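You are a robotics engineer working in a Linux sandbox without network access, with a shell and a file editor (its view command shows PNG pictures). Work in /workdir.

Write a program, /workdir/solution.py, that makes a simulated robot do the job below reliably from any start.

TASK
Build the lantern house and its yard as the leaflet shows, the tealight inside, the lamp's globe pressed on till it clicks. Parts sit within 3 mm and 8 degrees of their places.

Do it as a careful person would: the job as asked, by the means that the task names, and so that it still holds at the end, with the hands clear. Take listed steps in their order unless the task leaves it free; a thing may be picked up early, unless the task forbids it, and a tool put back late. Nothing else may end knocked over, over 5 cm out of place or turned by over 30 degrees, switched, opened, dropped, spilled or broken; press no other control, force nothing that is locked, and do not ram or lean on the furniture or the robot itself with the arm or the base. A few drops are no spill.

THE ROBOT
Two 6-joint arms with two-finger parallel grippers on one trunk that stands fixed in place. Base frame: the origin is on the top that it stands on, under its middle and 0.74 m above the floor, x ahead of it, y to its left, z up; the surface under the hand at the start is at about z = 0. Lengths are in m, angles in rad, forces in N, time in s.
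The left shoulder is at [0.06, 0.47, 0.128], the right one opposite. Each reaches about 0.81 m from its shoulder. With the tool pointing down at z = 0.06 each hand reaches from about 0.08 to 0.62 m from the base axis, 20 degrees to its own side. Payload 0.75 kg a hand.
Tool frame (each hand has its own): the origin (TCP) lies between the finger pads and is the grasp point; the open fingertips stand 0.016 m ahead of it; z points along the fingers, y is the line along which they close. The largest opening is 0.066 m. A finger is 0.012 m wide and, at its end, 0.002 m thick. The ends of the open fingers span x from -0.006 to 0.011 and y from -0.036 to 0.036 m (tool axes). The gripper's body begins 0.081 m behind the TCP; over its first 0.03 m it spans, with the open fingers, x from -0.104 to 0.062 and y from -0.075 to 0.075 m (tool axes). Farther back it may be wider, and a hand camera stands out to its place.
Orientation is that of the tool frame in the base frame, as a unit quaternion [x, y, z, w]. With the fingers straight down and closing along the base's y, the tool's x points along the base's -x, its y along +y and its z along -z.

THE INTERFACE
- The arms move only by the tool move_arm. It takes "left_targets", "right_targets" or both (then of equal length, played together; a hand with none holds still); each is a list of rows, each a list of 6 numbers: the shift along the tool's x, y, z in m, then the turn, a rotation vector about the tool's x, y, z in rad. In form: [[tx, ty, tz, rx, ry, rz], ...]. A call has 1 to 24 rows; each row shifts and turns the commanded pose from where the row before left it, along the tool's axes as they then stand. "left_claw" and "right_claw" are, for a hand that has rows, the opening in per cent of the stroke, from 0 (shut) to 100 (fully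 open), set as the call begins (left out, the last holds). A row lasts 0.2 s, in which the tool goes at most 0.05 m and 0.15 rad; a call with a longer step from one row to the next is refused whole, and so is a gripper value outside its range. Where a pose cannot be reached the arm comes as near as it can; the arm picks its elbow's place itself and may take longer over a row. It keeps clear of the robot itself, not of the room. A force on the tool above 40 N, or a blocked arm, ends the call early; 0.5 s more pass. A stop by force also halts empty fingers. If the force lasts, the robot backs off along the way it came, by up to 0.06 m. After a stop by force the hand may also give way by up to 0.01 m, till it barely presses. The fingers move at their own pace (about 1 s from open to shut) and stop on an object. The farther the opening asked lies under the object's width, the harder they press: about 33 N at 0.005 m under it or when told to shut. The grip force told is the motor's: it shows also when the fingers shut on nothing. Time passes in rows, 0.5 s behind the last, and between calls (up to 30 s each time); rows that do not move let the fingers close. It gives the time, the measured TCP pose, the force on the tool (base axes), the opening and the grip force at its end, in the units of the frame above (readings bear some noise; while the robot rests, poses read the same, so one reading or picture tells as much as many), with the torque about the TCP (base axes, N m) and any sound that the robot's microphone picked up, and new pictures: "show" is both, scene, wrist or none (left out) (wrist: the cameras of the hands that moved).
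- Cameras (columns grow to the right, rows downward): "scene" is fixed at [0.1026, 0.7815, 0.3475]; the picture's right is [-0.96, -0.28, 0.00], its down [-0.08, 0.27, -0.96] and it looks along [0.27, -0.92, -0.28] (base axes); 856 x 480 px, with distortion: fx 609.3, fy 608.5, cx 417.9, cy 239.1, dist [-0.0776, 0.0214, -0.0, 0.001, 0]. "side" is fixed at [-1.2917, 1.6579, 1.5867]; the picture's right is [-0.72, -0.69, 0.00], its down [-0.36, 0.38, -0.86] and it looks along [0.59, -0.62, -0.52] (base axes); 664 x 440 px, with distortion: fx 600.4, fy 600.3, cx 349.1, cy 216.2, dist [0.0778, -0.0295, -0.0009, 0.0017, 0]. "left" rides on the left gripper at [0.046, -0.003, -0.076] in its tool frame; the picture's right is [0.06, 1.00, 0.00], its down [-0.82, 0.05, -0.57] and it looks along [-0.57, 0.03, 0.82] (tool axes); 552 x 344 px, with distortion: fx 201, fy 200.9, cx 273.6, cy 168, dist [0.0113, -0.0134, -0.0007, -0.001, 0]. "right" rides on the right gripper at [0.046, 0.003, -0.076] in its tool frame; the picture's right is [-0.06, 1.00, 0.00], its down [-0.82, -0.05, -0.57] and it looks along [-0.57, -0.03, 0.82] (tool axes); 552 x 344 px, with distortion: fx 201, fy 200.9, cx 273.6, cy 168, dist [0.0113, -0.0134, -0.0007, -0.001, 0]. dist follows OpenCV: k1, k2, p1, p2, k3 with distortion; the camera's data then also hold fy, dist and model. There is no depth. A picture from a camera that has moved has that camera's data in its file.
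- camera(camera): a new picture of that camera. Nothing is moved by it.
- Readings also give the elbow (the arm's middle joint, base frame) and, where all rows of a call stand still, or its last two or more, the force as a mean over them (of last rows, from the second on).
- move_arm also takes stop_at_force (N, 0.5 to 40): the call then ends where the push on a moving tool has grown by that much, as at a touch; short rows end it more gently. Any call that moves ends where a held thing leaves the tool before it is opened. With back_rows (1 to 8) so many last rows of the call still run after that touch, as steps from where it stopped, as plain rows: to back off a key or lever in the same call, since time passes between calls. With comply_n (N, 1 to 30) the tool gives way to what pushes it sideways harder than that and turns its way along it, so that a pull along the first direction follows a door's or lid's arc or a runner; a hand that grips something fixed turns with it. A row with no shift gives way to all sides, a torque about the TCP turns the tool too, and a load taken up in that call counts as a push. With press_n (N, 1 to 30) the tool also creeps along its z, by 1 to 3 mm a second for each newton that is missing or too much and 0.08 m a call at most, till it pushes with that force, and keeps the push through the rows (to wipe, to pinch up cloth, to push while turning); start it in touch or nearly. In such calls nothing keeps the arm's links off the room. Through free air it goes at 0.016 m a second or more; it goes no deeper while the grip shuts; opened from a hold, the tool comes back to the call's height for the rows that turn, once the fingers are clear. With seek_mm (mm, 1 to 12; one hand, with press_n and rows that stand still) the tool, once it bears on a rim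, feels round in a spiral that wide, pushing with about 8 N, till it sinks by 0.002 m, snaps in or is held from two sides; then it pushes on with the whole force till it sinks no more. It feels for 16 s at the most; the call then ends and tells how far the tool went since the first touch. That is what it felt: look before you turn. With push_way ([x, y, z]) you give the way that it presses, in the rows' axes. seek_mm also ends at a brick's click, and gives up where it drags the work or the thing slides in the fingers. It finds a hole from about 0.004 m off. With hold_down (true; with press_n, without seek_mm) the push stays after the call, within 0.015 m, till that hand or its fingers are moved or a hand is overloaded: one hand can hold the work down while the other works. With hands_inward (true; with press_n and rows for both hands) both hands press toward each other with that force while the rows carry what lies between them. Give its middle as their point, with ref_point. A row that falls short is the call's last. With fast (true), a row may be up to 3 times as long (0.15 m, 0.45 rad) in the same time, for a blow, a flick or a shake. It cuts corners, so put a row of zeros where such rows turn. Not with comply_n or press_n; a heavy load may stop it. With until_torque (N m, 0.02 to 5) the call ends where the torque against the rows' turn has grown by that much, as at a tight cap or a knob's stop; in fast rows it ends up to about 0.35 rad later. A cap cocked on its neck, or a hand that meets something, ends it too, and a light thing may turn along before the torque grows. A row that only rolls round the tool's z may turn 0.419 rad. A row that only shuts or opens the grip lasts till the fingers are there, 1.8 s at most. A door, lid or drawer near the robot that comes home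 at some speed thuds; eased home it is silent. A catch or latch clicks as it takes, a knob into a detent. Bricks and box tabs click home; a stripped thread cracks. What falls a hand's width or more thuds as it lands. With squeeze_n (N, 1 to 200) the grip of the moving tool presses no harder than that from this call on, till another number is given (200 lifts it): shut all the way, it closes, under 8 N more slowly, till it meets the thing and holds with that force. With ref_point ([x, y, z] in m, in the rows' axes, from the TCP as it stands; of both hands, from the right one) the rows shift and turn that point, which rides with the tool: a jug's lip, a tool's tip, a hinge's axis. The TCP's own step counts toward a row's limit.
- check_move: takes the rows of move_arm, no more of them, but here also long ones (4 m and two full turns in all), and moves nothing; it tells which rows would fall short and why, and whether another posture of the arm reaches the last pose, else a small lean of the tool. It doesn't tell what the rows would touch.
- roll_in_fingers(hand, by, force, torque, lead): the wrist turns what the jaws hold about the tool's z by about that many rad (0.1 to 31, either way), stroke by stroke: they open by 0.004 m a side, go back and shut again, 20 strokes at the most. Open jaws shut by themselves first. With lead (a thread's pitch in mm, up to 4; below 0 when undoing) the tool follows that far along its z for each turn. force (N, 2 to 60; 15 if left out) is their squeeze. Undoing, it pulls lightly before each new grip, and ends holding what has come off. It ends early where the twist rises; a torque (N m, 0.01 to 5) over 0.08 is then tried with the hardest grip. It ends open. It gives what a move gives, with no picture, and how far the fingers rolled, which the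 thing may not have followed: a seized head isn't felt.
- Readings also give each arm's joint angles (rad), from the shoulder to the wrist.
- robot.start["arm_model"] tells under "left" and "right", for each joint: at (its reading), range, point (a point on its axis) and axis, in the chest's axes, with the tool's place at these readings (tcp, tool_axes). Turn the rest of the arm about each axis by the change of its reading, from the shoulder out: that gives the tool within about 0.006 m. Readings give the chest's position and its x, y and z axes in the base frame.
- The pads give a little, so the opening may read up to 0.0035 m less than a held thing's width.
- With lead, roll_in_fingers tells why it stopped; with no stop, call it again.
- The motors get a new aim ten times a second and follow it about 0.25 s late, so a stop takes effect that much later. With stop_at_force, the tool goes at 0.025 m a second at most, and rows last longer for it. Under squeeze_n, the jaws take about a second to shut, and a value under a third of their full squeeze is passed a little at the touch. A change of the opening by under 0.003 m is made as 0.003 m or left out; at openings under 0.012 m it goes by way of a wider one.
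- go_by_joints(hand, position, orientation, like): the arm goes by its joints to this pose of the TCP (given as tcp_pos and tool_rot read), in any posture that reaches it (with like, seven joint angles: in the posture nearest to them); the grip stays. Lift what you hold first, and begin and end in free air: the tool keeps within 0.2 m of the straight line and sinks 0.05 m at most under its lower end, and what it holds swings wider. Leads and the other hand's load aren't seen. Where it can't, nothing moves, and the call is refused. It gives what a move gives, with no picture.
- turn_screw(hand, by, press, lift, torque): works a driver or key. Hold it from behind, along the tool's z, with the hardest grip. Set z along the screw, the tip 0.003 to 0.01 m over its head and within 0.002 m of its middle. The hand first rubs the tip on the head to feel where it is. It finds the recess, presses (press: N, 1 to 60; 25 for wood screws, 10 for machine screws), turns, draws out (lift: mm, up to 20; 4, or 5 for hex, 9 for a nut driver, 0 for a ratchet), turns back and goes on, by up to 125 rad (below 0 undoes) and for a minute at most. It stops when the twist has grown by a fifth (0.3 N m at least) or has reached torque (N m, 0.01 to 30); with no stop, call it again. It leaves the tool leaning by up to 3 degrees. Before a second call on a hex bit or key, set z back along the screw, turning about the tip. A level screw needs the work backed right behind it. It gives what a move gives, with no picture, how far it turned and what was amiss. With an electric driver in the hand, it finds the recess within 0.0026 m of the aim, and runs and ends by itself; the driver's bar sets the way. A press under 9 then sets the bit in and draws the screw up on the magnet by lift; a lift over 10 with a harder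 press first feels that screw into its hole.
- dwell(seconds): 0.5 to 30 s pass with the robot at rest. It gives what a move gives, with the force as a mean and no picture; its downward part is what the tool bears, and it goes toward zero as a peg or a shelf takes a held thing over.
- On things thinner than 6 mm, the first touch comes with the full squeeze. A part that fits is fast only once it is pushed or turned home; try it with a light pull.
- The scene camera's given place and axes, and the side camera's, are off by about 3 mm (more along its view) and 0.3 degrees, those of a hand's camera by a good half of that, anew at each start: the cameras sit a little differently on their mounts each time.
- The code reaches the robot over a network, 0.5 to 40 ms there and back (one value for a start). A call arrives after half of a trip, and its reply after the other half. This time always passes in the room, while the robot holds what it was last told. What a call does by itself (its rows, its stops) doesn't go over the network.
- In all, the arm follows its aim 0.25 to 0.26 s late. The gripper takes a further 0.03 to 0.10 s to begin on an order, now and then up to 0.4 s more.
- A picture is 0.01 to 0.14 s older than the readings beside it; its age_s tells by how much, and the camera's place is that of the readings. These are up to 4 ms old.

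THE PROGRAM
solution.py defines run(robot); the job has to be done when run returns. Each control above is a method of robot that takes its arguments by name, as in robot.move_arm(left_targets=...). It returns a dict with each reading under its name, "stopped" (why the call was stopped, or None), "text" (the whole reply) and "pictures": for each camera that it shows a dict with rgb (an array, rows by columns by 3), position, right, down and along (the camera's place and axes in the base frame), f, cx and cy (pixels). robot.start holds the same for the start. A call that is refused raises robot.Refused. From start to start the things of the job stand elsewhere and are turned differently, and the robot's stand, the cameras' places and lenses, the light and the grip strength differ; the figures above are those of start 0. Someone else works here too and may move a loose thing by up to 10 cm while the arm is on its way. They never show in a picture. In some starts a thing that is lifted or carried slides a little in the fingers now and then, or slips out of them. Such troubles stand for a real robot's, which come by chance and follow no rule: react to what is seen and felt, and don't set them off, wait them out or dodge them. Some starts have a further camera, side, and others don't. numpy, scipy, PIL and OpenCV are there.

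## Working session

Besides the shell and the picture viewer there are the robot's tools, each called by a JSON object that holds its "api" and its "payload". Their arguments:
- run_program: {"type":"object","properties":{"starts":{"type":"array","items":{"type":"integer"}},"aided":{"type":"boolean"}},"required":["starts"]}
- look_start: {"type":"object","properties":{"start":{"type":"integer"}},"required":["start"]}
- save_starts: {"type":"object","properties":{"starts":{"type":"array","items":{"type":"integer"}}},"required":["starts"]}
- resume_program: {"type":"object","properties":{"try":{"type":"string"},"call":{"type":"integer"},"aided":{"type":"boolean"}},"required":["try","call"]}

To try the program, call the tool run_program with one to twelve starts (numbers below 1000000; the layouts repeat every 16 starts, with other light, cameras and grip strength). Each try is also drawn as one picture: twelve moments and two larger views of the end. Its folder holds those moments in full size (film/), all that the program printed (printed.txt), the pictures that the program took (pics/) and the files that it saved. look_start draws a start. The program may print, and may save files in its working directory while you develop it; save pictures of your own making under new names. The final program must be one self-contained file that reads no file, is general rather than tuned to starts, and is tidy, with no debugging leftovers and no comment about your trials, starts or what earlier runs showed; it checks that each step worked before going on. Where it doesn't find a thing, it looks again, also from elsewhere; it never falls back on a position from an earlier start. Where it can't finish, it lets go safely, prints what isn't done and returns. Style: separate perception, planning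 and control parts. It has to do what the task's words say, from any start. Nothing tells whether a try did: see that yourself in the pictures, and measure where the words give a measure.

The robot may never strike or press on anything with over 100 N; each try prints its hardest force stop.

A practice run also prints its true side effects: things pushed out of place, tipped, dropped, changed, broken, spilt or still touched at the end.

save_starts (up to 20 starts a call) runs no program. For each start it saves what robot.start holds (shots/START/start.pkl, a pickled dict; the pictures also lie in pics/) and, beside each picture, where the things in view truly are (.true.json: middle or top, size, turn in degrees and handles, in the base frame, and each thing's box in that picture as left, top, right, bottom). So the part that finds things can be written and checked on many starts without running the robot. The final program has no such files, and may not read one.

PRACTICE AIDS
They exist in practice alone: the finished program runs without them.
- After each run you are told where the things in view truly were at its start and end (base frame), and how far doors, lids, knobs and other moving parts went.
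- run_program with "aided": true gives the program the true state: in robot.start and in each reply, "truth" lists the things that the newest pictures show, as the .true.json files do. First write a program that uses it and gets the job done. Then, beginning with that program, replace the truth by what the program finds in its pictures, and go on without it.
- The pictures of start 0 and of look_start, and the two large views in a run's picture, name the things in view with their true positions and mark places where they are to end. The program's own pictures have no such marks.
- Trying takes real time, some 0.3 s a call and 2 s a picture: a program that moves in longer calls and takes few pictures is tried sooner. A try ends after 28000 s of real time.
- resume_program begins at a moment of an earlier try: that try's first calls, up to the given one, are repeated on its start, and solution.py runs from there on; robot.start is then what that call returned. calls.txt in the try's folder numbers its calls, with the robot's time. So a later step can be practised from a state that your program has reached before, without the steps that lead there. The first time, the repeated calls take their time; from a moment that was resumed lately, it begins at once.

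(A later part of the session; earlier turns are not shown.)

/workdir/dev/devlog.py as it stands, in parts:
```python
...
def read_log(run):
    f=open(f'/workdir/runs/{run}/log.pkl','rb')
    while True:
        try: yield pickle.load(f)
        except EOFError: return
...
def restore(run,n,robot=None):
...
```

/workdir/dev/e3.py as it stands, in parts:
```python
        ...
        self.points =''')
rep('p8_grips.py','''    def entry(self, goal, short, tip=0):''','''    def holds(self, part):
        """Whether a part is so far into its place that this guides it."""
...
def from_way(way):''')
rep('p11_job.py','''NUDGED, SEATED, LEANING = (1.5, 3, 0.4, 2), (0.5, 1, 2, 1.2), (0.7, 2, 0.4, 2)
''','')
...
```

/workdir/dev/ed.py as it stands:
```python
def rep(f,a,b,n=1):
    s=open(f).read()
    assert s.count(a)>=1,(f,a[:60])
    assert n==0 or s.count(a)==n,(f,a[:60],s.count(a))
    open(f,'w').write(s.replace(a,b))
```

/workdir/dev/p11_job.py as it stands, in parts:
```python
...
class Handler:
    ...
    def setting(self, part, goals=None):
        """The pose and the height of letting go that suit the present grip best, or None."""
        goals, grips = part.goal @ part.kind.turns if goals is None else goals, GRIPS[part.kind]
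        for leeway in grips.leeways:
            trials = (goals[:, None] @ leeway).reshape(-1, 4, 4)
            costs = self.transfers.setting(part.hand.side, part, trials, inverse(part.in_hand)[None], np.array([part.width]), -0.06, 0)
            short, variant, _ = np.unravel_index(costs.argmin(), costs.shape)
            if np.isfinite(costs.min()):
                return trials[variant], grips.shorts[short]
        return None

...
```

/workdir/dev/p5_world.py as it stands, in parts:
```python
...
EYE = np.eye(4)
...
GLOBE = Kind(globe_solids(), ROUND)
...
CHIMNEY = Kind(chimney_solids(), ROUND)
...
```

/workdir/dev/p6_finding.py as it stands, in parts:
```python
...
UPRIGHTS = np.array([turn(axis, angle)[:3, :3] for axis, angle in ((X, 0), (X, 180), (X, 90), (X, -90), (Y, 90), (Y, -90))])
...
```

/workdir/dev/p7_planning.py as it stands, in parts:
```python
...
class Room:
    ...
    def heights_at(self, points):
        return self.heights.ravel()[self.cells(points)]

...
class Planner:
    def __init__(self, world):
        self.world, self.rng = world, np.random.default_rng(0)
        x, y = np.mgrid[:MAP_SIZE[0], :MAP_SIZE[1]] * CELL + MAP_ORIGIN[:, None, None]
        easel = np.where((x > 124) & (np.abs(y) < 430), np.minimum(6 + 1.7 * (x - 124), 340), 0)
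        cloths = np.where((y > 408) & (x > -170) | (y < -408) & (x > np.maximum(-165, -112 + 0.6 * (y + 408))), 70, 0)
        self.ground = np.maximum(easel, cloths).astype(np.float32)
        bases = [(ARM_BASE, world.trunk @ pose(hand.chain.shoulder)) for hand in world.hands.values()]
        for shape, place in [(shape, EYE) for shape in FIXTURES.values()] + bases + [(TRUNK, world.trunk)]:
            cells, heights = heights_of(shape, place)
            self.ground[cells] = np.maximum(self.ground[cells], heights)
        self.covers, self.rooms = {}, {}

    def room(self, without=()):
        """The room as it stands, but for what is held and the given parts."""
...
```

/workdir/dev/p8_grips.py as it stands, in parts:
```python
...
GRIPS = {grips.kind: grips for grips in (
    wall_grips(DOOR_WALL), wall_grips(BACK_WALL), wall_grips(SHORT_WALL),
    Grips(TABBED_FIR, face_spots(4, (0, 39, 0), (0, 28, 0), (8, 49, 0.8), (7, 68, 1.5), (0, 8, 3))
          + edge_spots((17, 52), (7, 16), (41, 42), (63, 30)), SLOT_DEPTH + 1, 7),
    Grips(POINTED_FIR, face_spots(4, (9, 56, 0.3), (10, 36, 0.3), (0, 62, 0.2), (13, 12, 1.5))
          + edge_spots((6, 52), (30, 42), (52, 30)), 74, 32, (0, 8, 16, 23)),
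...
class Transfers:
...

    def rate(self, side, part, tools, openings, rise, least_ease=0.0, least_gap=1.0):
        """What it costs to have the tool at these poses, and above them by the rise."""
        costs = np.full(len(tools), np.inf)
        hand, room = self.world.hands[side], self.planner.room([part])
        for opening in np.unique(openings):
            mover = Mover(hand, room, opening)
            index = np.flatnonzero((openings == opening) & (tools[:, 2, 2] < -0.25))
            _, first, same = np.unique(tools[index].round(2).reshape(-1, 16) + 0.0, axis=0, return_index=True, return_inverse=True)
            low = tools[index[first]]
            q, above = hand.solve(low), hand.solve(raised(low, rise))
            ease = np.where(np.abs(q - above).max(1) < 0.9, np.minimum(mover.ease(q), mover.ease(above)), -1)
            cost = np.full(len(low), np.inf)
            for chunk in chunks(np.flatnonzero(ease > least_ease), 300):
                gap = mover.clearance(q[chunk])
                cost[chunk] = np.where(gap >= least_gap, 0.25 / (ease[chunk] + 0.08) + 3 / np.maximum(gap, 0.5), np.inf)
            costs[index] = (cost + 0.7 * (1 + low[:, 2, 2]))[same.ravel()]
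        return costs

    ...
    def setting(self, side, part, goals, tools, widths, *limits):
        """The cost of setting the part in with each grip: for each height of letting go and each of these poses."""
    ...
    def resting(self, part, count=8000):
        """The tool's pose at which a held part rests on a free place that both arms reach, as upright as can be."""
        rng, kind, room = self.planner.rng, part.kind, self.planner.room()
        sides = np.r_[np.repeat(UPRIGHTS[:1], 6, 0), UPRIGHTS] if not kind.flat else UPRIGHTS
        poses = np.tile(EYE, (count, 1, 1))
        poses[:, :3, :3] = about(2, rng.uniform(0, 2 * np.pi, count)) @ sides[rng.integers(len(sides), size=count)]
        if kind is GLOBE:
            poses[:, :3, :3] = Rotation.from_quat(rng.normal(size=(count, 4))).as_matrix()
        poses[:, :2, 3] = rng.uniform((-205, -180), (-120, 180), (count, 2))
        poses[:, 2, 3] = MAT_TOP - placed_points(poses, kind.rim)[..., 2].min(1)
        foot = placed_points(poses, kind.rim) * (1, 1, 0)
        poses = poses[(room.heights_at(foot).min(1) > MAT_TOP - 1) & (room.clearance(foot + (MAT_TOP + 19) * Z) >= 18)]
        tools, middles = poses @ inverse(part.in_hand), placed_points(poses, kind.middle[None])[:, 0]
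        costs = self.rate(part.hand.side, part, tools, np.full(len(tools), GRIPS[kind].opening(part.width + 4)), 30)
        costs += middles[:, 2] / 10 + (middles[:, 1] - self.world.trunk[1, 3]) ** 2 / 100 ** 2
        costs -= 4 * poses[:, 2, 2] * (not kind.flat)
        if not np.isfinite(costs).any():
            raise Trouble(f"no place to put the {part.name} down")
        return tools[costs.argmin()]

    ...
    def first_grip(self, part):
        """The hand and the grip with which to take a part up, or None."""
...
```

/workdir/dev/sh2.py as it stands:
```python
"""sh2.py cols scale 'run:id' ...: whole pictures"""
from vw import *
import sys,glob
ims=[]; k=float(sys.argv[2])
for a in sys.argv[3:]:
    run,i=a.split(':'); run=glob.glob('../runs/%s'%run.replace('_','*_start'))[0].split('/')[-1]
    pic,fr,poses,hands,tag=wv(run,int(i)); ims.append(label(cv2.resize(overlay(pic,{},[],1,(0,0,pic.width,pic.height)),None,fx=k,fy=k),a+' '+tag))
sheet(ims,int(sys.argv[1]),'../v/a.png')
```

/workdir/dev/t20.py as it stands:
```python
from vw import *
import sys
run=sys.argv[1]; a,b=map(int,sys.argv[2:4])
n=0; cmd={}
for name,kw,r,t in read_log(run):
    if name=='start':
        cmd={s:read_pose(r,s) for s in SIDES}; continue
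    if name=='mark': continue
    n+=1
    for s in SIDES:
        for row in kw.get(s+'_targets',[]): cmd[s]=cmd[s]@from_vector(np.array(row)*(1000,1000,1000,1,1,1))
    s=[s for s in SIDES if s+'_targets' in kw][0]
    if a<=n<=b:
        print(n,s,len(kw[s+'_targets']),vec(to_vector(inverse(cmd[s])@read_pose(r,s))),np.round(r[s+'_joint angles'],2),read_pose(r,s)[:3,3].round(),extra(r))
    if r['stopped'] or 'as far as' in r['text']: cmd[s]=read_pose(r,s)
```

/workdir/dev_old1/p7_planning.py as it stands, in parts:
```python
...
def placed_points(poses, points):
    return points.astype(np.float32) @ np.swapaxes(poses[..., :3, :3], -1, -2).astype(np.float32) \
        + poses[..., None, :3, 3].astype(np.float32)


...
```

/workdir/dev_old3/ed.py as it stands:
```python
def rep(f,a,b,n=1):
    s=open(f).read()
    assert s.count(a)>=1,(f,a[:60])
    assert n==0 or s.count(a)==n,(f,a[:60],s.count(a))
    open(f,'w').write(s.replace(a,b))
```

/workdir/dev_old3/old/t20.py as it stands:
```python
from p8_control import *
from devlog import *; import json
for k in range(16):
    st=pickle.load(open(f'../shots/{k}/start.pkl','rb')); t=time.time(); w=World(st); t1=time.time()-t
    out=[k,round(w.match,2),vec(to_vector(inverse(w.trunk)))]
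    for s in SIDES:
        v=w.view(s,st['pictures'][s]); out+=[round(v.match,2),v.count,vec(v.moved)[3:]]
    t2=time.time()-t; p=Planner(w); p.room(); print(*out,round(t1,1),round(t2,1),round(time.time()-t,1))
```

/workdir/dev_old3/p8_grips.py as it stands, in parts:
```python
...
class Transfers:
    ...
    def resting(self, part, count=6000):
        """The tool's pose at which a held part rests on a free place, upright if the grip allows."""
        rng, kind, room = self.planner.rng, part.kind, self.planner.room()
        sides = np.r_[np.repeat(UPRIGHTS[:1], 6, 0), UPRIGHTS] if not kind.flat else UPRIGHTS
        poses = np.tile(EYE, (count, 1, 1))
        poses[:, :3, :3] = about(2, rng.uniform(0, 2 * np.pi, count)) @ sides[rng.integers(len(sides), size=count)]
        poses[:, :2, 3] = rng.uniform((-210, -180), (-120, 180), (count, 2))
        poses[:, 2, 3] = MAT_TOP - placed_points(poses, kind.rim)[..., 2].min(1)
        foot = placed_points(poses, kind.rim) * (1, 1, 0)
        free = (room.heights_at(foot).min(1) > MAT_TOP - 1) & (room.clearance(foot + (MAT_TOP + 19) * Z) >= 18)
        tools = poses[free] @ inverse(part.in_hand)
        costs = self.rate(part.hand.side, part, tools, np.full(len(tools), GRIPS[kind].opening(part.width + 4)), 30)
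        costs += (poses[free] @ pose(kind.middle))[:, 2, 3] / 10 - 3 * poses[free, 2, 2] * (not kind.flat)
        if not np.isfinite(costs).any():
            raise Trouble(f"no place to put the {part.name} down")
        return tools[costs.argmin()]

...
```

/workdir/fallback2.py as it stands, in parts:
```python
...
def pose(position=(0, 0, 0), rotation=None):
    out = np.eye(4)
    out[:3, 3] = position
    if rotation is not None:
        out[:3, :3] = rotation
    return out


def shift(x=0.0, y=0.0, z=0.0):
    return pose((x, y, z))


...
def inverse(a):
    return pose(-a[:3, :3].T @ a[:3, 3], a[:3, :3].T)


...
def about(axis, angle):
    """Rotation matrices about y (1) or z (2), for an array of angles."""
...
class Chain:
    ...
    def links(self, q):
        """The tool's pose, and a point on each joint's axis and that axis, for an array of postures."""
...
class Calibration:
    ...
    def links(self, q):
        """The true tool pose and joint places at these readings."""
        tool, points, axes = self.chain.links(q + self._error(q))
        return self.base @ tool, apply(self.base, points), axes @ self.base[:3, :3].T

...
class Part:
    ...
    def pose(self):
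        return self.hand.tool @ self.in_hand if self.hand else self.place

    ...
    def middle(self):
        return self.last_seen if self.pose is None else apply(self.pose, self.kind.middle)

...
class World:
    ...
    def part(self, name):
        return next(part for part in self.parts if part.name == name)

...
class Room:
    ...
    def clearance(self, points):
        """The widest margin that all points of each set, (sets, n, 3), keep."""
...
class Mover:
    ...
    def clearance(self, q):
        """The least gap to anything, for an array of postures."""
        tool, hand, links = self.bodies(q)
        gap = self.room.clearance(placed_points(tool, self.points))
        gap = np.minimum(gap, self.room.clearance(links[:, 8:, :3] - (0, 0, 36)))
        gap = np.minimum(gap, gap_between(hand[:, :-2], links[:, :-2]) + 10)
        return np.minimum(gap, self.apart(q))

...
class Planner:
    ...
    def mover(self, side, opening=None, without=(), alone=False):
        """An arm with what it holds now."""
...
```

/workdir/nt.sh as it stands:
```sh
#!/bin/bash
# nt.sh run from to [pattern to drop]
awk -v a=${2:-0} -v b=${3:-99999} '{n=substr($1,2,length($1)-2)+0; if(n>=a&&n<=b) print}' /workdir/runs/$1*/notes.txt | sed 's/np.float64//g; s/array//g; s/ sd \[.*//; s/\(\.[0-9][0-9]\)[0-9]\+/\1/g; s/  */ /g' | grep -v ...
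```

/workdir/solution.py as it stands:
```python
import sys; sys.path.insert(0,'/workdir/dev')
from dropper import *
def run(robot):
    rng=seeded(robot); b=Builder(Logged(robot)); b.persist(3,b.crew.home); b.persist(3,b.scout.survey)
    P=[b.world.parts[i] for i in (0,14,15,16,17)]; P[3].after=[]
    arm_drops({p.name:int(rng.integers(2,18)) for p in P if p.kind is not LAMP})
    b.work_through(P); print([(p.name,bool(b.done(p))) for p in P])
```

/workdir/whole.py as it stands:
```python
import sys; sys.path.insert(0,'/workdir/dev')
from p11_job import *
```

{"api": "run_program", "payload": {"starts": [144,145,147,149,153,156]}}

```text
start 144: the program ran to its end; ended at 845 s after 362 calls; force stops 0; side effects: none; picture: runs/035_start144/film.png
truly, at the start (base frame, m): battery tealight middle [0.277, -0.23, 0.027], turned -68.0 degrees; door wall middle [0.264, 0.286, 0.041], turned -90.0 degrees; two window wall middle [0.332, 0.286, 0.041], turned -90.0 degrees; short wall middle [0.4, 0.286, 0.041], turned -90.0 degrees; short wall middle [0.468, 0.286, 0.041], turned -90.0 degrees; picket fence middle [0.264, 0.176, 0.031], turned -90.0 degrees; picket fence middle [0.332, 0.176, 0.031], turned -90.0 degrees; picket fence middle [0.4, 0.176, 0.031], turned -90.0 degrees; tabbed fir half middle [0.334, -0.249, 0.052], turned -90.0 degrees; pointed fir half middle [0.334, -0.354, 0.049], turned -90.0 degrees; tabbed fir half middle [0.402, -0.249, 0.052], turned -90.0 degrees; pointed fir half middle [0.402, -0.354, 0.049], turned -90.0 degrees; tabbed fir half middle [0.47, -0.249, 0.052], turned -90.0 degrees; pointed fir half middle [0.47, -0.354, 0.049], turned -90.0 degrees; lamp post middle [0.254, -0.294, 0.052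], turned -90.0 degrees; snowy roof middle [0.129, -0.15, 0.033], turned 173.0 degrees
truly, at the end (base frame, m): battery tealight middle [0.454, -0.033, 0.043], turned 75.0 degrees; door wall middle [0.264, 0.286, 0.041], turned -90.0 degrees; two window wall middle [0.332, 0.286, 0.041], turned -90.0 degrees; short wall middle [0.4, 0.286, 0.041], turned -90.0 degrees; short wall middle [0.468, 0.286, 0.041], turned -90.0 degrees; picket fence middle [0.264, 0.176, 0.031], turned -90.0 degrees; picket fence middle [0.332, 0.176, 0.031], turned -90.0 degrees; picket fence middle [0.4, 0.176, 0.031], turned -90.0 degrees; tabbed fir half middle [0.334, -0.249, 0.052], turned -90.0 degrees; pointed fir half middle [0.334, -0.354, 0.049], turned -90.0 degrees; tabbed fir half middle [0.402, -0.249, 0.052], turned -90.0 degrees; pointed fir half middle [0.402, -0.354, 0.049], turned -90.0 degrees; tabbed fir half middle [0.47, -0.249, 0.052], turned -90.0 degrees; pointed fir half middle [0.47, -0.354, 0.049], turned -90.0 degrees; lamp post middle [0.364, -0.066, 0.056], turned 47.0 degrees; snowy roof middle [0.454, -0.033, 0.115], turned -90.0 degrees
Setback: the tealight slipped out of the fingers.
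Setback: the globe slipped out of the fingers.
Setback: the roof slipped out of the fingers.
Setback: the chimney slipped out of the fingers.
[('tealight', True), ('lamp post', True), ('globe', True), ('roof', True), ('chimney', True)]

start 145: the program ran to its end; ended at 692 s after 307 calls; force stops 0; side effects: none; picture: runs/035_start145/film.png
truly, at the start (base frame, m): battery tealight middle [0.225, -0.2, 0.027], turned -103.0 degrees; door wall middle [0.264, 0.286, 0.041], turned -90.0 degrees; two window wall middle [0.332, 0.286, 0.041], turned -90.0 degrees; short wall middle [0.4, 0.286, 0.041], turned -90.0 degrees; short wall middle [0.468, 0.286, 0.041], turned -90.0 degrees; picket fence middle [0.264, 0.176, 0.031], turned -90.0 degrees; picket fence middle [0.332, 0.176, 0.031], turned -90.0 degrees; picket fence middle [0.4, 0.176, 0.031], turned -90.0 degrees; tabbed fir half middle [0.334, -0.249, 0.052], turned -90.0 degrees; pointed fir half middle [0.334, -0.354, 0.049], turned -90.0 degrees; tabbed fir half middle [0.402, -0.249, 0.052], turned -90.0 degrees; pointed fir half middle [0.402, -0.354, 0.049], turned -90.0 degrees; tabbed fir half middle [0.47, -0.249, 0.052], turned -90.0 degrees; pointed fir half middle [0.47, -0.354, 0.049], turned -90.0 degrees; lamp post middle [0.254, -0.294, 0.052], turned -90.0 degrees; snowy roof middle [0.175, 0.017, 0.039], turned 160.0 degrees
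truly, at the end (base frame, m): battery tealight middle [0.454, -0.033, 0.043], turned 121.0 degrees; door wall middle [0.264, 0.286, 0.041], turned -90.0 degrees; two window wall middle [0.332, 0.286, 0.041], turned -90.0 degrees; short wall middle [0.4, 0.286, 0.041], turned -90.0 degrees; short wall middle [0.468, 0.286, 0.041], turned -90.0 degrees; picket fence middle [0.264, 0.176, 0.031], turned -90.0 degrees; picket fence middle [0.332, 0.176, 0.031], turned -90.0 degrees; picket fence middle [0.4, 0.176, 0.031], turned -90.0 degrees; tabbed fir half middle [0.334, -0.249, 0.052], turned -90.0 degrees; pointed fir half middle [0.334, -0.354, 0.049], turned -90.0 degrees; tabbed fir half middle [0.402, -0.249, 0.052], turned -90.0 degrees; pointed fir half middle [0.402, -0.354, 0.049], turned -90.0 degrees; tabbed fir half middle [0.47, -0.249, 0.052], turned -90.0 degrees; pointed fir half middle [0.47, -0.354, 0.049], turned -90.0 degrees; lamp post middle [0.364, -0.066, 0.056], turned 45.0 degrees; snowy roof middle [0.455, -0.033, 0.115], turned -90.0 degrees
Setback: the tealight slipped out of the fingers.
Setback: the globe slipped out of the fingers.
Setback: the roof slipped out of the fingers.
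Setback: the chimney slipped out of the fingers.
[('tealight', True), ('lamp post', True), ('globe', True), ('roof', True), ('chimney', True)]

start 147: the program ran to its end; ended at 941 s after 389 calls; force stops 0; side effects: none; picture: runs/035_start147/film.png
truly, at the start (base frame, m): battery tealight middle [0.031, -0.14, 0.018], turned 52.0 degrees; door wall middle [0.214, 0.336, 0.041], turned -90.0 degrees; two window wall middle [0.282, 0.336, 0.041], turned -90.0 degrees; short wall middle [0.35, 0.336, 0.041], turned -90.0 degrees; short wall middle [0.418, 0.336, 0.041], turned -90.0 degrees; picket fence middle [0.214, 0.226, 0.031], turned -90.0 degrees; picket fence middle [0.282, 0.226, 0.031], turned -90.0 degrees; picket fence middle [0.35, 0.226, 0.031], turned -90.0 degrees; tabbed fir half middle [0.285, -0.199, 0.052], turned -90.0 degrees; pointed fir half middle [0.284, -0.304, 0.049], turned -90.0 degrees; tabbed fir half middle [0.353, -0.199, 0.052], turned -90.0 degrees; pointed fir half middle [0.352, -0.304, 0.049], turned -90.0 degrees; tabbed fir half middle [0.421, -0.199, 0.052], turned -90.0 degrees; pointed fir half middle [0.42, -0.304, 0.049], turned -90.0 degrees; lamp post middle [0.204, -0.244, 0.052], turned -90.0 degrees; snowy roof middle [0.183, 0.095, 0.042], turned 16.0 degrees
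truly, at the end (base frame, m): battery tealight middle [0.404, 0.016, 0.043], turned -66.0 degrees; door wall middle [0.214, 0.336, 0.041], turned -90.0 degrees; two window wall middle [0.282, 0.336, 0.041], turned -90.0 degrees; short wall middle [0.35, 0.336, 0.041], turned -90.0 degrees; short wall middle [0.418, 0.336, 0.041], turned -90.0 degrees; picket fence middle [0.214, 0.226, 0.031], turned -90.0 degrees; picket fence middle [0.282, 0.226, 0.031], turned -90.0 degrees; picket fence middle [0.35, 0.226, 0.031], turned -90.0 degrees; tabbed fir half middle [0.285, -0.199, 0.052], turned -90.0 degrees; pointed fir half middle [0.284, -0.304, 0.049], turned -90.0 degrees; tabbed fir half middle [0.353, -0.199, 0.052], turned -90.0 degrees; pointed fir half middle [0.352, -0.304, 0.049], turned -90.0 degrees; tabbed fir half middle [0.421, -0.199, 0.052], turned -90.0 degrees; pointed fir half middle [0.42, -0.304, 0.049], turned -90.0 degrees; lamp post middle [0.314, -0.016, 0.056], turned 45.0 degrees; snowy roof middle [0.404, 0.016, 0.115], turned -90.0 degrees
Setback: the tealight slipped out of the fingers.
Setback: the globe slipped out of the fingers.
Setback: no grip on the globe is in reach.
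Setback: no grip on the globe is in reach.
Setback: no grip on the globe is in reach.
Setback: the roof slipped out of the fingers.
Setback: the chimney slipped out of the fingers.
[('tealight', True), ('lamp post', True), ('globe', True), ('roof', True), ('chimney', True)]

start 149: the program ran to its end; ended at 1703 s after 650 calls; force stops 1, the hardest at 40 N; side effects: none; picture: runs/035_start149/film.png
truly, at the start (base frame, m): battery tealight middle [0.155, -0.2, 0.027], turned -162.0 degrees; door wall middle [0.214, 0.286, 0.041], turned -90.0 degrees; two window wall middle [0.282, 0.286, 0.041], turned -90.0 degrees; short wall middle [0.35, 0.286, 0.041], turned -90.0 degrees; short wall middle [0.418, 0.286, 0.041], turned -90.0 degrees; picket fence middle [0.214, 0.176, 0.031], turned -90.0 degrees; picket fence middle [0.282, 0.176, 0.031], turned -90.0 degrees; picket fence middle [0.35, 0.176, 0.031], turned -90.0 degrees; tabbed fir half middle [0.285, -0.249, 0.052], turned -90.0 degrees; pointed fir half middle [0.284, -0.354, 0.049], turned -90.0 degrees; tabbed fir half middle [0.353, -0.249, 0.052], turned -90.0 degrees; pointed fir half middle [0.352, -0.354, 0.049], turned -90.0 degrees; tabbed fir half middle [0.421, -0.249, 0.052], turned -90.0 degrees; pointed fir half middle [0.42, -0.354, 0.049], turned -90.0 degrees; lamp post middle [0.204, -0.294, 0.052], turned -90.0 degrees; snowy roof middle [0.15, 0.043, 0.042], turned 131.0 degrees
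truly, at the end (base frame, m): battery tealight middle [0.425, -0.035, 0.038], turned 27.0 degrees; door wall middle [0.214, 0.286, 0.041], turned -90.0 degrees; two window wall middle [0.282, 0.286, 0.041], turned -90.0 degrees; short wall middle [0.35, 0.286, 0.041], turned -90.0 degrees; short wall middle [0.418, 0.286, 0.041], turned -90.0 degrees; picket fence middle [0.214, 0.176, 0.031], turned -90.0 degrees; picket fence middle [0.282, 0.177, 0.031], turned -89.0 degrees; picket fence middle [0.35, 0.177, 0.031], turned -90.0 degrees; tabbed fir half middle [0.285, -0.249, 0.052], turned -90.0 degrees; pointed fir half middle [0.284, -0.354, 0.049], turned -90.0 degrees; tabbed fir half middle [0.353, -0.249, 0.052], turned -90.0 degrees; pointed fir half middle [0.352, -0.354, 0.049], turned -90.0 degrees; tabbed fir half middle [0.421, -0.249, 0.052], turned -90.0 degrees; pointed fir half middle [0.42, -0.354, 0.049], turned -90.0 degrees; lamp post middle [0.314, -0.066, 0.056], turned 24.0 degrees; snowy roof middle [0.314, 0.114, 0.036], turned -179.0 degrees
Setback: the tealight slipped out of the fingers.
Setback: the tealight was not found.
Setback: the right arm was stopped: stopped in row 15 (right hand): the force on the tool passed its limit at 40 N (the readings are from after the stop); the commanded pose is now the measured one.
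Setback: the tealight was not found.
Setback: the tealight was not found.
Setback: the tealight was not found.
Setback: the tealight was not found.
Setback: the globe slipped out of the fingers.
Setback: the roof slipped out of the fingers.
Setback: the roof was not found.
Setback: the roof was not found.
Setback: the roof was not found.
Setback: the roof was not found.
Setback: the roof was not found.
Setback: the roof was not found.
[('tealight', False), ('lamp post', True), ('globe', True), ('roof', False), ('chimney', False)]

start 153: the program ran to its end; ended at 1169 s after 477 calls; force stops 0; side effects: house chimney is still touched; picture: runs/035_start153/film.png
truly, at the start (base frame, m): battery tealight middle [0.268, -0.219, 0.027], turned -77.0 degrees; door wall middle [0.264, 0.286, 0.041], turned -90.0 degrees; two window wall middle [0.332, 0.286, 0.041], turned -90.0 degrees; short wall middle [0.4, 0.286, 0.041], turned -90.0 degrees; short wall middle [0.468, 0.286, 0.041], turned -90.0 degrees; picket fence middle [0.264, 0.176, 0.031], turned -90.0 degrees; picket fence middle [0.332, 0.176, 0.031], turned -90.0 degrees; picket fence middle [0.4, 0.176, 0.031], turned -90.0 degrees; tabbed fir half middle [0.335, -0.249, 0.052], turned -90.0 degrees; pointed fir half middle [0.334, -0.354, 0.049], turned -90.0 degrees; tabbed fir half middle [0.403, -0.249, 0.052], turned -90.0 degrees; pointed fir half middle [0.402, -0.354, 0.049], turned -90.0 degrees; tabbed fir half middle [0.471, -0.249, 0.052], turned -90.0 degrees; pointed fir half middle [0.47, -0.354, 0.049], turned -90.0 degrees; lamp post middle [0.254, -0.294, 0.052], turned -90.0 degrees; snowy roof middle [0.241, 0.016, 0.042], turned -17.0 degrees
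truly, at the end (base frame, m): battery tealight middle [0.454, -0.034, 0.043], turned 11.0 degrees; door wall middle [0.264, 0.286, 0.041], turned -90.0 degrees; two window wall middle [0.332, 0.286, 0.041], turned -90.0 degrees; short wall middle [0.4, 0.286, 0.041], turned -90.0 degrees; short wall middle [0.468, 0.286, 0.041], turned -90.0 degrees; picket fence middle [0.264, 0.176, 0.031], turned -90.0 degrees; picket fence middle [0.332, 0.176, 0.031], turned -90.0 degrees; picket fence middle [0.4, 0.176, 0.031], turned -90.0 degrees; tabbed fir half middle [0.335, -0.249, 0.052], turned -90.0 degrees; pointed fir half middle [0.334, -0.354, 0.049], turned -90.0 degrees; tabbed fir half middle [0.403, -0.249, 0.052], turned -90.0 degrees; pointed fir half middle [0.402, -0.354, 0.049], turned -90.0 degrees; tabbed fir half middle [0.471, -0.249, 0.052], turned -90.0 degrees; pointed fir half middle [0.47, -0.354, 0.049], turned -90.0 degrees; lamp post middle [0.364, -0.066, 0.056], turned 46.0 degrees; snowy roof middle [0.454, -0.033, 0.115], turned -90.0 degrees
Setback: the tealight slipped out of the fingers.
Setback: the tealight was not found.
Setback: the tealight was not found.
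Setback: the tealight was not found.
Setback: the globe slipped out of the fingers.
Setback: the roof slipped out of the fingers.
Setback: the chimney slipped out of the fingers.
Setback: the chimney has slid too far in the fingers.
Setback: the chimney has slid too far in the fingers.
Setback: no place to put the chimney down.
Setback: no place to put the chimney down.
Setback: no place to put the chimney down.
[('tealight', True), ('lamp post', True), ('globe', True), ('roof', True), ('chimney', False)]

start 156: the program ran to its end; ended at 781 s after 340 calls; force stops 0; side effects: house chimney is still touched; picture: runs/035_start156/film.png
truly, at the start (base frame, m): battery tealight middle [0.28, -0.177, 0.027], turned -26.0 degrees; door wall middle [0.264, 0.286, 0.041], turned -90.0 degrees; two window wall middle [0.332, 0.286, 0.041], turned -90.0 degrees; short wall middle [0.4, 0.286, 0.041], turned -90.0 degrees; short wall middle [0.468, 0.286, 0.041], turned -90.0 degrees; picket fence middle [0.264, 0.176, 0.031], turned -90.0 degrees; picket fence middle [0.332, 0.176, 0.031], turned -90.0 degrees; picket fence middle [0.4, 0.176, 0.031], turned -90.0 degrees; tabbed fir half middle [0.334, -0.249, 0.052], turned -90.0 degrees; pointed fir half middle [0.334, -0.354, 0.049], turned -90.0 degrees; tabbed fir half middle [0.402, -0.249, 0.052], turned -90.0 degrees; pointed fir half middle [0.402, -0.354, 0.049], turned -90.0 degrees; tabbed fir half middle [0.47, -0.249, 0.052], turned -90.0 degrees; pointed fir half middle [0.47, -0.354, 0.049], turned -90.0 degrees; lamp post middle [0.254, -0.294, 0.052], turned -90.0 degrees; snowy roof middle [0.166, -0.108, 0.038], turned 179.0 degrees
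truly, at the end (base frame, m): battery tealight middle [0.454, -0.034, 0.043], turned -113.0 degrees; door wall middle [0.264, 0.286, 0.041], turned -90.0 degrees; two window wall middle [0.332, 0.286, 0.041], turned -90.0 degrees; short wall middle [0.4, 0.286, 0.041], turned -90.0 degrees; short wall middle [0.468, 0.286, 0.041], turned -90.0 degrees; picket fence middle [0.264, 0.176, 0.031], turned -90.0 degrees; picket fence middle [0.332, 0.176, 0.031], turned -90.0 degrees; picket fence middle [0.4, 0.176, 0.031], turned -90.0 degrees; tabbed fir half middle [0.334, -0.249, 0.052], turned -90.0 degrees; pointed fir half middle [0.334, -0.354, 0.049], turned -90.0 degrees; tabbed fir half middle [0.402, -0.249, 0.052], turned -90.0 degrees; pointed fir half middle [0.402, -0.354, 0.049], turned -90.0 degrees; tabbed fir half middle [0.47, -0.249, 0.052], turned -90.0 degrees; pointed fir half middle [0.47, -0.354, 0.049], turned -90.0 degrees; lamp post middle [0.364, -0.066, 0.056], turned 44.0 degrees; snowy roof middle [0.455, -0.033, 0.115], turned -90.0 degrees
Setback: the tealight slipped out of the fingers.
Setback: the globe slipped out of the fingers.
Setback: the roof slipped out of the fingers.
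Setback: the chimney slipped out of the fingers.
Setback: the chimney has slid too far in the fingers.
Setback: no place to put the chimney down.
Setback: no place to put the chimney down.
Setback: no place to put the chimney down.
Setback: no place to put the chimney down.
[('tealight', True), ('lamp post', True), ('globe', True), ('roof', True), ('chimney', False)]
```

```bash
cd /workdir; cp whole.py solution.py; for s in 153 156; do n=$(grep "DROP chimney" runs/035_start$s/notes.txt | tr -d '[]' | cut -d' ' -f1); ./nt.sh 035_start$s $n 999 'miss|home|view|=====|peg' | head -32; done
```

```text
[410] DROP chimney [-15.61 -29.55 167.93]
[412] TROUBLE the chimney slipped out of the fingers 
[426] fit chimney m 0.04 n 4 [2.63, 0.34, -1.75, -1.14, 0.22, -0.09]
[426] fit chimney m 0.10 n 15 [0.37, 0.53, -0.98, -3.15, 1.28, -0.53]
[426] find chimney None
[428] fit chimney m 1.00 n 51 [-0.09, -0.32, -0.66, 6.02, 2.76, -0.15]
[428] find chimney ((2.27), 1.0, 51, ([ -11.26, -113.4 , 33.86]), ([0.98, 0.18, 0.02]))
[432] fit chimney m 0.82 n 115 [0.65, 0.06, -0.2, 1.1, 0.41, 0.01]
[432] fit chimney m 0.61 n 86 [-0.32, 0.01, -0.82, -0.74, 6.09, -0.76]
[432] find chimney ((2.14), 0.82, 115, ([ -16.55, -114.22, 33.17]), ([-0.98, -0.17, 0.05]))
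[432] plan chimney right 2.85 direct 2.85 [ 0. 0. 13.] [ 0.97 0. -0.26]
[434] fit chimney m 1.00 n 68 [-0.21, -0.02, 0.21, -0.55, 0.25, 0.05]
[439] closed chimney 14.80 16
[447] fit chimney m 0.56 n 91 [1.58, 0.14, 0.61, 0.47, 0.75, -0.02]
[447] fit chimney m 0.56 n 91 [1.58, 0.14, 0.61, 0.49, 0.75, -0.01]
[447] fit roof m 0.87 n 155 [-0.59, -0.24, -0.03, -0.02, -0.17, -0.38]
[447] TROUBLE the chimney has slid too far in the fingers 
[460] fit chimney m 0.77 n 172 [0.32, -0.69, 0.24, 1.13, -0.62, -0.23]
[460] fit chimney m 0.77 n 170 [2.03, -0.02, -1.56, 0.48, -3.25, 0.17]
[460] find chimney ((2.51), 0.77, 172, ([-188.88, 30.5 , 17.23]), ([ 0.05, -1. , 0.06]))
[460] plan chimney right 2.86 direct 2.86 [ 0. 0. 13.] [ 0.48 -0.84 -0.26]
[463] fit chimney m 0.98 n 107 [-0.35, 0.22, 0.95, -0.13, 0.11, 0.13]
[469] closed chimney 13.90 16
[475] fit chimney m 0.67 n 110 [-0.04, -1.32, 0.07, 0.58, 1.23, 0.04]
[475] fit roof m 0.85 n 156 [-0.02, -0.03, -0.06, 0.16, 0.2, -0.07]
[475] TROUBLE the chimney has slid too far in the fingers 
[477] TROUBLE no place to put the chimney down 
[477] TROUBLE no place to put the chimney down 
[477] TROUBLE no place to put the chimney down 
[295] DROP chimney [-103.06 -11.8 24.79]
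[297] TROUBLE the chimney slipped out of the fingers 
[312] fit chimney m 0.71 n 123 [-0.04, -0.04, 0.04, 1.03, 2.32, -0.65]
[312] fit chimney m 0.70 n 122 [-1.28, -1.32, -0.33, 0.0, -0.43, 1.07]
[312] find chimney ((2.29), 0.71, 123, ([-102.92, -13.8 , 21.81]), ([0.89, 0.25, 0.39]))
[312] plan chimney right 3.08 direct 3.08 [ 0. 0. 13.] [ 0.84 0.48 -0.26]
[315] fit chimney m 0.86 n 79 [-0.21, -0.16, -0.41, -0.38, -0.07, 0.15]
[321] closed chimney 15.60 16
[328] fit chimney m 0.54 n 93 [1.21, 0.16, -0.82, -0.74, 0.73, 0.01]
[328] fit chimney m 0.61 n 108 [-1.81, -1.69, 1.56, 1.37, -1.57, 0.12]
[328] fit roof m 0.88 n 230 [-0.2, -0.0, -0.18, 0.01, -0.21, -0.16]
[332] lower 143.91 [1.08 0.89 6.3 ]
[333] wiggled [0.35 0.55 6.65]
[335] wiggled [0.69 0.69 6.41]
[337] fit chimney m 0.72 n 114 [2.15, 1.52, -2.52, -4.05, 4.0, -0.27]
[337] set chimney 0 [2.17, 0.66, 13.04, -3.89, 3.16, 0.0]
[340] fit chimney m 0.67 n 111 [0.03, -0.14, -0.08, 0.23, 0.67, 0.08]
[340] fit roof m 0.80 n 185 [0.22, -0.17, -0.14, 0.23, 0.0, 0.08]
[340] TROUBLE the chimney has slid too far in the fingers 
[340] TROUBLE no place to put the chimney down 
[340] TROUBLE no place to put the chimney down 
[340] TROUBLE no place to put the chimney down 
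[340] TROUBLE no place to put the chimney down 
```

```bash
cd /workdir; for w in tealight roof; do n=$(grep "DROP $w" runs/035_start149/notes.txt | tr -d '[]' | cut -d' ' -f1); ./nt.sh 035_start149 $n $((n+26)) 'miss|home|=====|peg' | cut -c1-130| head -26; done; n=$(grep "force on" runs/035_start149/notes.txt | head -1| tr -d '[]' | cut -d' ' -f1);  ./nt.sh 035_start149 $((n-8)) $n 'miss|home|=====|peg' | cut -c1-130 | tail -14
```

```text
[36] DROP tealight [ 37.61 3.43 120.04]
[38] TROUBLE the tealight slipped out of the fingers 
[50] view 11 right m 0.67 n 381 [0.0, -0.01, 285.0, 0.0, 0.0, 0.03]
[52] view 12 right m 0.89 n 529 [0.0, 0.0, 469.0, 0.0, 0.0, -0.03]
[52] fit tealight m 0.20 n 38 [0.02, -1.81, -0.13, 1.03, -0.55, 0.01]
[52] fit tealight m 0.29 n 63 [-0.45, 0.42, 0.33, 4.82, -2.51, -0.72]
[52] find tealight None
[54] view 13 right m 0.85 n 643 [-0.04, -0.01, 389.0, 0.0, 0.0, -0.04]
[54] fit tealight m 0.32 n 28 [-0.2, -1.02, 0.25, 0.43, 2.44, -0.03]
[54] fit tealight m 0.38 n 34 [-0.39, -2.34, 0.13, 4.73, 3.21, 0.86]
[54] fit tealight m 0.00 n 0 [0.0, 0.0, 0.0, 0.0, 0.0, 0.0]
[54] find tealight None
[56] view 14 right m 0.89 n 401 [-0.03, -0.03, 214.0, 0.0, 0.0, -0.01]
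[56] find tealight None
[58] view 15 right m 0.72 n 415 [-0.04, 0.0, 329.0, 0.0, 0.0, 0.04]
[58] fit tealight m 0.38 n 32 [0.83, 0.18, 1.02, 1.26, -0.38, -0.12]
[58] fit tealight m 0.34 n 31 [-0.0, -0.56, 1.65, -3.64, 1.71, 0.32]
[58] fit tealight m 0.41 n 39 [-0.13, -0.67, 1.99, -2.93, 0.33, -0.07]
[58] find tealight None
[61] view 16 left m 0.85 n 567 [-0.04, 0.01, 336.0, 0.0, 0.0, 0.02]
[61] fit tealight m 0.14 n 16 [-1.04, -0.62, 0.77, 1.69, 2.11, 0.08]
[61] fit tealight m 0.11 n 13 [0.08, 0.32, -1.36, -0.05, 8.78, 0.81]
[61] fit tealight m 0.14 n 17 [0.38, 0.68, 0.88, 3.07, -1.44, -0.39]
[61] find tealight None
[421] DROP roof [ -2.02 70.31 180.66]
[423] TROUBLE the roof slipped out of the fingers 
[434] view 134 left m 0.73 n 564 [0.0, 0.0, 316.0, 0.0, 0.0, 0.02]
[434] fit roof m 0.08 n 32 [-1.12, 1.23, -0.99, -2.19, -4.93, -4.1]
[434] fit roof m 0.43 n 140 [1.24, 0.91, -0.32, -0.05, -0.18, 1.55]
[434] fit roof m 0.23 n 12 [1.25, -1.59, -0.02, -0.4, -0.74, -4.09]
[434] find roof None
[437] view 135 right m 0.93 n 342 [0.02, 0.02, 204.0, 0.0, 0.0, 0.01]
[437] find roof None
[440] view 136 left m 0.67 n 283 [-0.04, -0.03, 138.0, 0.0, 0.0, 0.01]
[440] fit roof m 0.09 n 47 [-1.04, -0.49, -0.2, -1.86, -4.07, 0.06]
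[440] fit roof m 0.19 n 97 [3.66, 0.25, 0.14, 0.27, -4.24, -4.54]
[440] fit roof m 0.34 n 88 [1.0, -0.58, 0.46, -0.45, 0.2, -5.69]
[440] find roof None
[443] view 137 right m 0.84 n 336 [-0.09, 0.01, 183.0, 0.0, 0.0, 0.04]
[443] fit roof m 0.34 n 12 [1.11, 2.3, -0.12, 1.97, 0.56, -2.03]
[443] fit roof m 0.24 n 8 [-0.12, 0.67, -0.01, 0.02, -0.0, 0.37]
[443] find roof None
[446] view 138 left m 0.79 n 399 [0.3, -0.14, 129.0, 0.0, 0.0, -0.1]
[446] find roof None
[125] view 43 right m 0.81 n 178 [-0.02, -0.04, 22.0, 0.0, 0.0, 0.02]
[125] fit tealight m 0.36 n 4 [-0.61, -0.4, -0.19, 0.79, -0.84, -0.02]
[125] find tealight None
[127] view 44 right m 0.94 n 169 [0.0, 0.0, 0.0, 0.0, 0.0, 0.0]
[127] find tealight None
[130] view 45 left m 0.78 n 132 [0.0, 0.0, 0.0, 0.0, 0.0, 0.0]
[130] find tealight None
[132] stopped in row 15 (right hand): the force on the tool passed its limit at 40 N (the readings are from after the stop); the c
[132] TROUBLE the right arm was stopped: stopped in row 15 (right hand): the force on the tool passed its limit at 40 N (the readi
```

```bash
cd /workdir/dev; python3 sh2.py 2 1.2 035_149:12 035_149:13 035_149:134 035_149:136; python3 t20.py 035_start149 130 132 | cut -c1-250; python3 - <<'EOF'
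from p11_job import *
from devlog import *
b=restore('035_start149',132)
for s in SIDES:
    h=b.world.hands[s]; t,p,_=h.calibration.links(h.q); print(s,h.q,t[:3,3].round(),t[:3,2],'elbow',p[2].round(),'wrist',p[4].round(),h.force,b.planner.mover(s).clearance(h.q[None]),b.planner.mover(s,alone=True).clearance(h.q[None]))
n=0
for name,kw,r,t in read_log('035_start149'):
    if name in('start','mark'): continue
    n+=1
    if n==132: print(r['text'])
EOF
```

```text
130 left 1 [-2.24, -1.68, -6.55, 0.57, 0.47, -0.28] [ 0.68  0.26  0.    1.47 -0.13  1.04  1.54] [467. 172. 170.] []
131 left 12 [0.55, 3.23, 11.33, 0.69, 1.55, -0.34] [ 0.53  0.    0.    1.25  0.02  1.6  -0.01] [404. 263. 329.] []
132 right 22 [-173.77, 85.7, -188.98, 33.69, -15.52, -19.15] [-0.54 -0.23  0.    1.93 -0.17  1.67 -0.58] [ 252. -623.  203.] ['stopped in row 15 (right hand): the force on the tool passed its limit at 40 N (the readings are from after the stop); the 
left [-0.53  0.    1.25 -0.02  1.6   0.01] [ 30. 297. 332.] [ 0.21 -0.2  -0.96] elbow [-259.  477.  427.] wrist [-12. 336. 523.] [ 1.8 -1.7  2.5] [26.] [26.]
right [-0.54 -0.23  1.93 -0.17  1.66 -0.58] [-121. -594.  200.] [-0.24 -0.05 -0.97] elbow [-328. -431.  433.] wrist [ -73. -583.  393.] [-6.8  3.2 -3.1] [26.] [26.]
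t: 367.1
left_tcp_pos: [0.4043, 0.2632, 0.331]
left_tool_rot: [0.267, 0.953, -0.048, 0.135]
left_wrist_force: [1.8, -1.7, 2.5]
left_ft_torque: [0.1, -0.04, 0.02]
left_grip_width: 0.0661
left_grasp_force: 0.1
left_joint angles: [0.529, 0.002, 0.0, 1.25, 0.026, 1.604, -0.014]
left_elbow: [0.112, 0.4401, 0.428]
right_tcp_pos: [0.2519, -0.6233, 0.2026]
right_tool_rot: [-0.023, 0.99, -0.011, -0.139]
right_wrist_force: [-6.8, 3.2, -3.1]
right_ft_torque: [0.06, 0.08, 0.0]
right_grip_width: 0.0
right_grasp_force: 16.7
right_joint angles: [-0.539, -0.227, 0.0, 1.929, -0.166, 1.667, -0.583]
right_elbow: [0.0521, -0.465, 0.4341]
right joints allow a turn about the tool's z of: [3.491, -2.443]
chest position: [-0.0, 0.0001, 0.1281]
chest axes: [[1.0, -0.0001, 0.0], [0.0001, 1.0, 0.0], [0.0, 0.0, 1.0]]
stops so far: 1, the hardest at 40 N
stopped in row 15 (right hand): the force on the tool passed its limit at 40 N (the readings are from after the stop); the commanded pose is now the measured one
```

View /workdir/v/a.png

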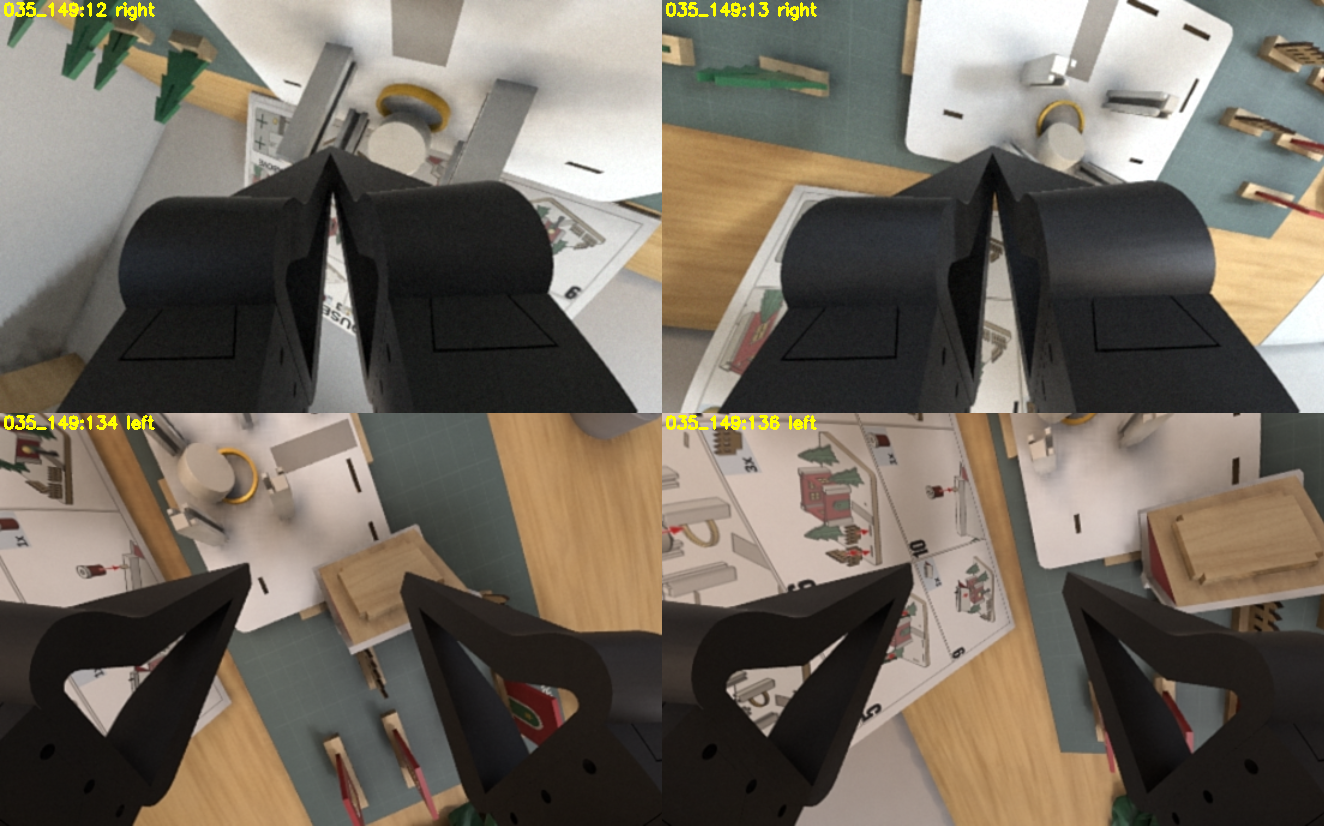

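```bash
cd /workdir/dev; cat > e1.py <<'EOF'
from ed import rep
f='p7_planning.py'
rep(f,"""        self.ground = np.maximum(easel, cloths).astype(np.float32)
""","""        walls = np.where((x > 270) | (np.abs(y) > 590), 2000, 0)
        self.ground = np.max([easel, cloths, walls], axis=0).astype(np.float32)
""")
f='p8_grips.py'
rep(f,"least_ease=0.0, least_gap=1.0):","least_ease=0.0, least_gap=1.0, least_dip=0.25):")
rep(f,"(tools[:, 2, 2] < -0.25))","(tools[:, 2, 2] < -least_dip))")
rep(f,"(cost + 0.7 * (1 + low[:, 2, 2]))","(cost + np.interp(-low[:, 2, 2], (0.1, 0.55, 1), (2.3, 0.3, 0)))")
rep(f,'''        sides = np.r_[np.repeat(UPRIGHTS[:1], 6, 0), UPRIGHTS] if not kind.flat else UPRIGHTS
        poses = np.tile(EYE, (count, 1, 1))
        poses[:, :3, :3] = about(2, rng.uniform(0, 2 * np.pi, count)) @ sides[rng.integers(len(sides), size=count)]
        if kind is GLOBE:
            poses[:, :3, :3] = Rotation.from_quat(rng.normal(size=(count, 4))).as_matrix()
''','''        sides = np.r_[np.repeat(UPRIGHTS[:1], 6, 0), UPRIGHTS] if not kind.flat else UPRIGHTS
        yaws, spins = about(2, rng.uniform(0, 2 * np.pi, count)), kind.turns[rng.integers(len(kind.turns), size=count), :3, :3]
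        poses, askew = np.tile(EYE, (count, 1, 1)), rng.random(count) < (1 if kind is GLOBE else 0.2)
        poses[:, :3, :3] = yaws @ sides[rng.integers(len(sides), size=count)] @ spins
        poses[askew, :3, :3] = Rotation.from_quat(rng.normal(size=(askew.sum(), 4))).as_matrix()
''')
rep(f,'''        poses = poses[(room.heights_at(foot).min(1) > MAT_TOP - 1) & (room.clearance(foot + (MAT_TOP + 19) * Z) >= 18)]
        tools, middles = poses @ inverse(part.in_hand), placed_points(poses, kind.middle[None])[:, 0]
''','''        free = (room.heights_at(foot).min(1) > MAT_TOP - 1) & (room.clearance(foot + (MAT_TOP + 19) * Z) >= 18)
        poses, askew = poses[free], askew[free]
        tools, middles = poses @ inverse(part.in_hand), placed_points(poses, kind.middle[None])[:, 0]
''')
rep(f,'''        costs -= 4 * poses[:, 2, 2] * (not kind.flat)
''','''        costs += 10 * askew - 4 * poses[:, 2, 2] * (not kind.flat)
''')
f='p11_job.py'
rep(f,"np.array([part.width]), -0.06, 0)","np.array([part.width]), -0.06, 0, 0.12)")
EOF
python3 e1.py; cat > t43.py <<'EOF'
from p11_job import *
for run,n in (('035_start153',477),('035_start156',340)):
    b=restore(run,n); part=b.world.part('chimney'); T=b.handler.transfers
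    t=T.resting(part); p=t@part.in_hand; print(t[:3,2],t[:3,1],p[:3,2],p[:3,3],b.handler.setting(part) is not None)
b=restore('035_start156',297); part=b.world.part('chimney'); part.place=pose((-102.92,-13.8,21.81),Rotation.align_vectors([(0.89,0.25,0.39)],[Z])[0].as_matrix())@shift(z=-13)
s,i=b.handler.transfers.first_grip(part); print(s,GRIPS[CHIMNEY].tools[i][:3,2])
b=restore('033_start126',0) if 0 else None
EOF
python3 t43.py; ls ../runs/033_start126/c*.pkl | xargs -n1 basename | tr '\n' ' '
```

```text
[ 0.21  0.12 -0.97] [-0.47  0.88  0.01] [-0.88 -0.48  0.  ] [-192.65   29.4    18.34] True
[-0.12  0.15 -0.98] [ 0.78  0.62 -0.01] [ 0.63 -0.77 -0.  ] [-183.88   28.32   18.34] True
right [ 0.93  0.25 -0.26]
c0023.pkl c0051.pkl c0092.pkl c0133.pkl c0181.pkl c0219.pkl c0248.pkl c0280.pkl c0311.pkl c0356.pkl c0390.pkl c0423.pkl c0453.pkl c0484.pkl c0531.pkl c0561.pkl c0610.pkl c0648.pkl 
```

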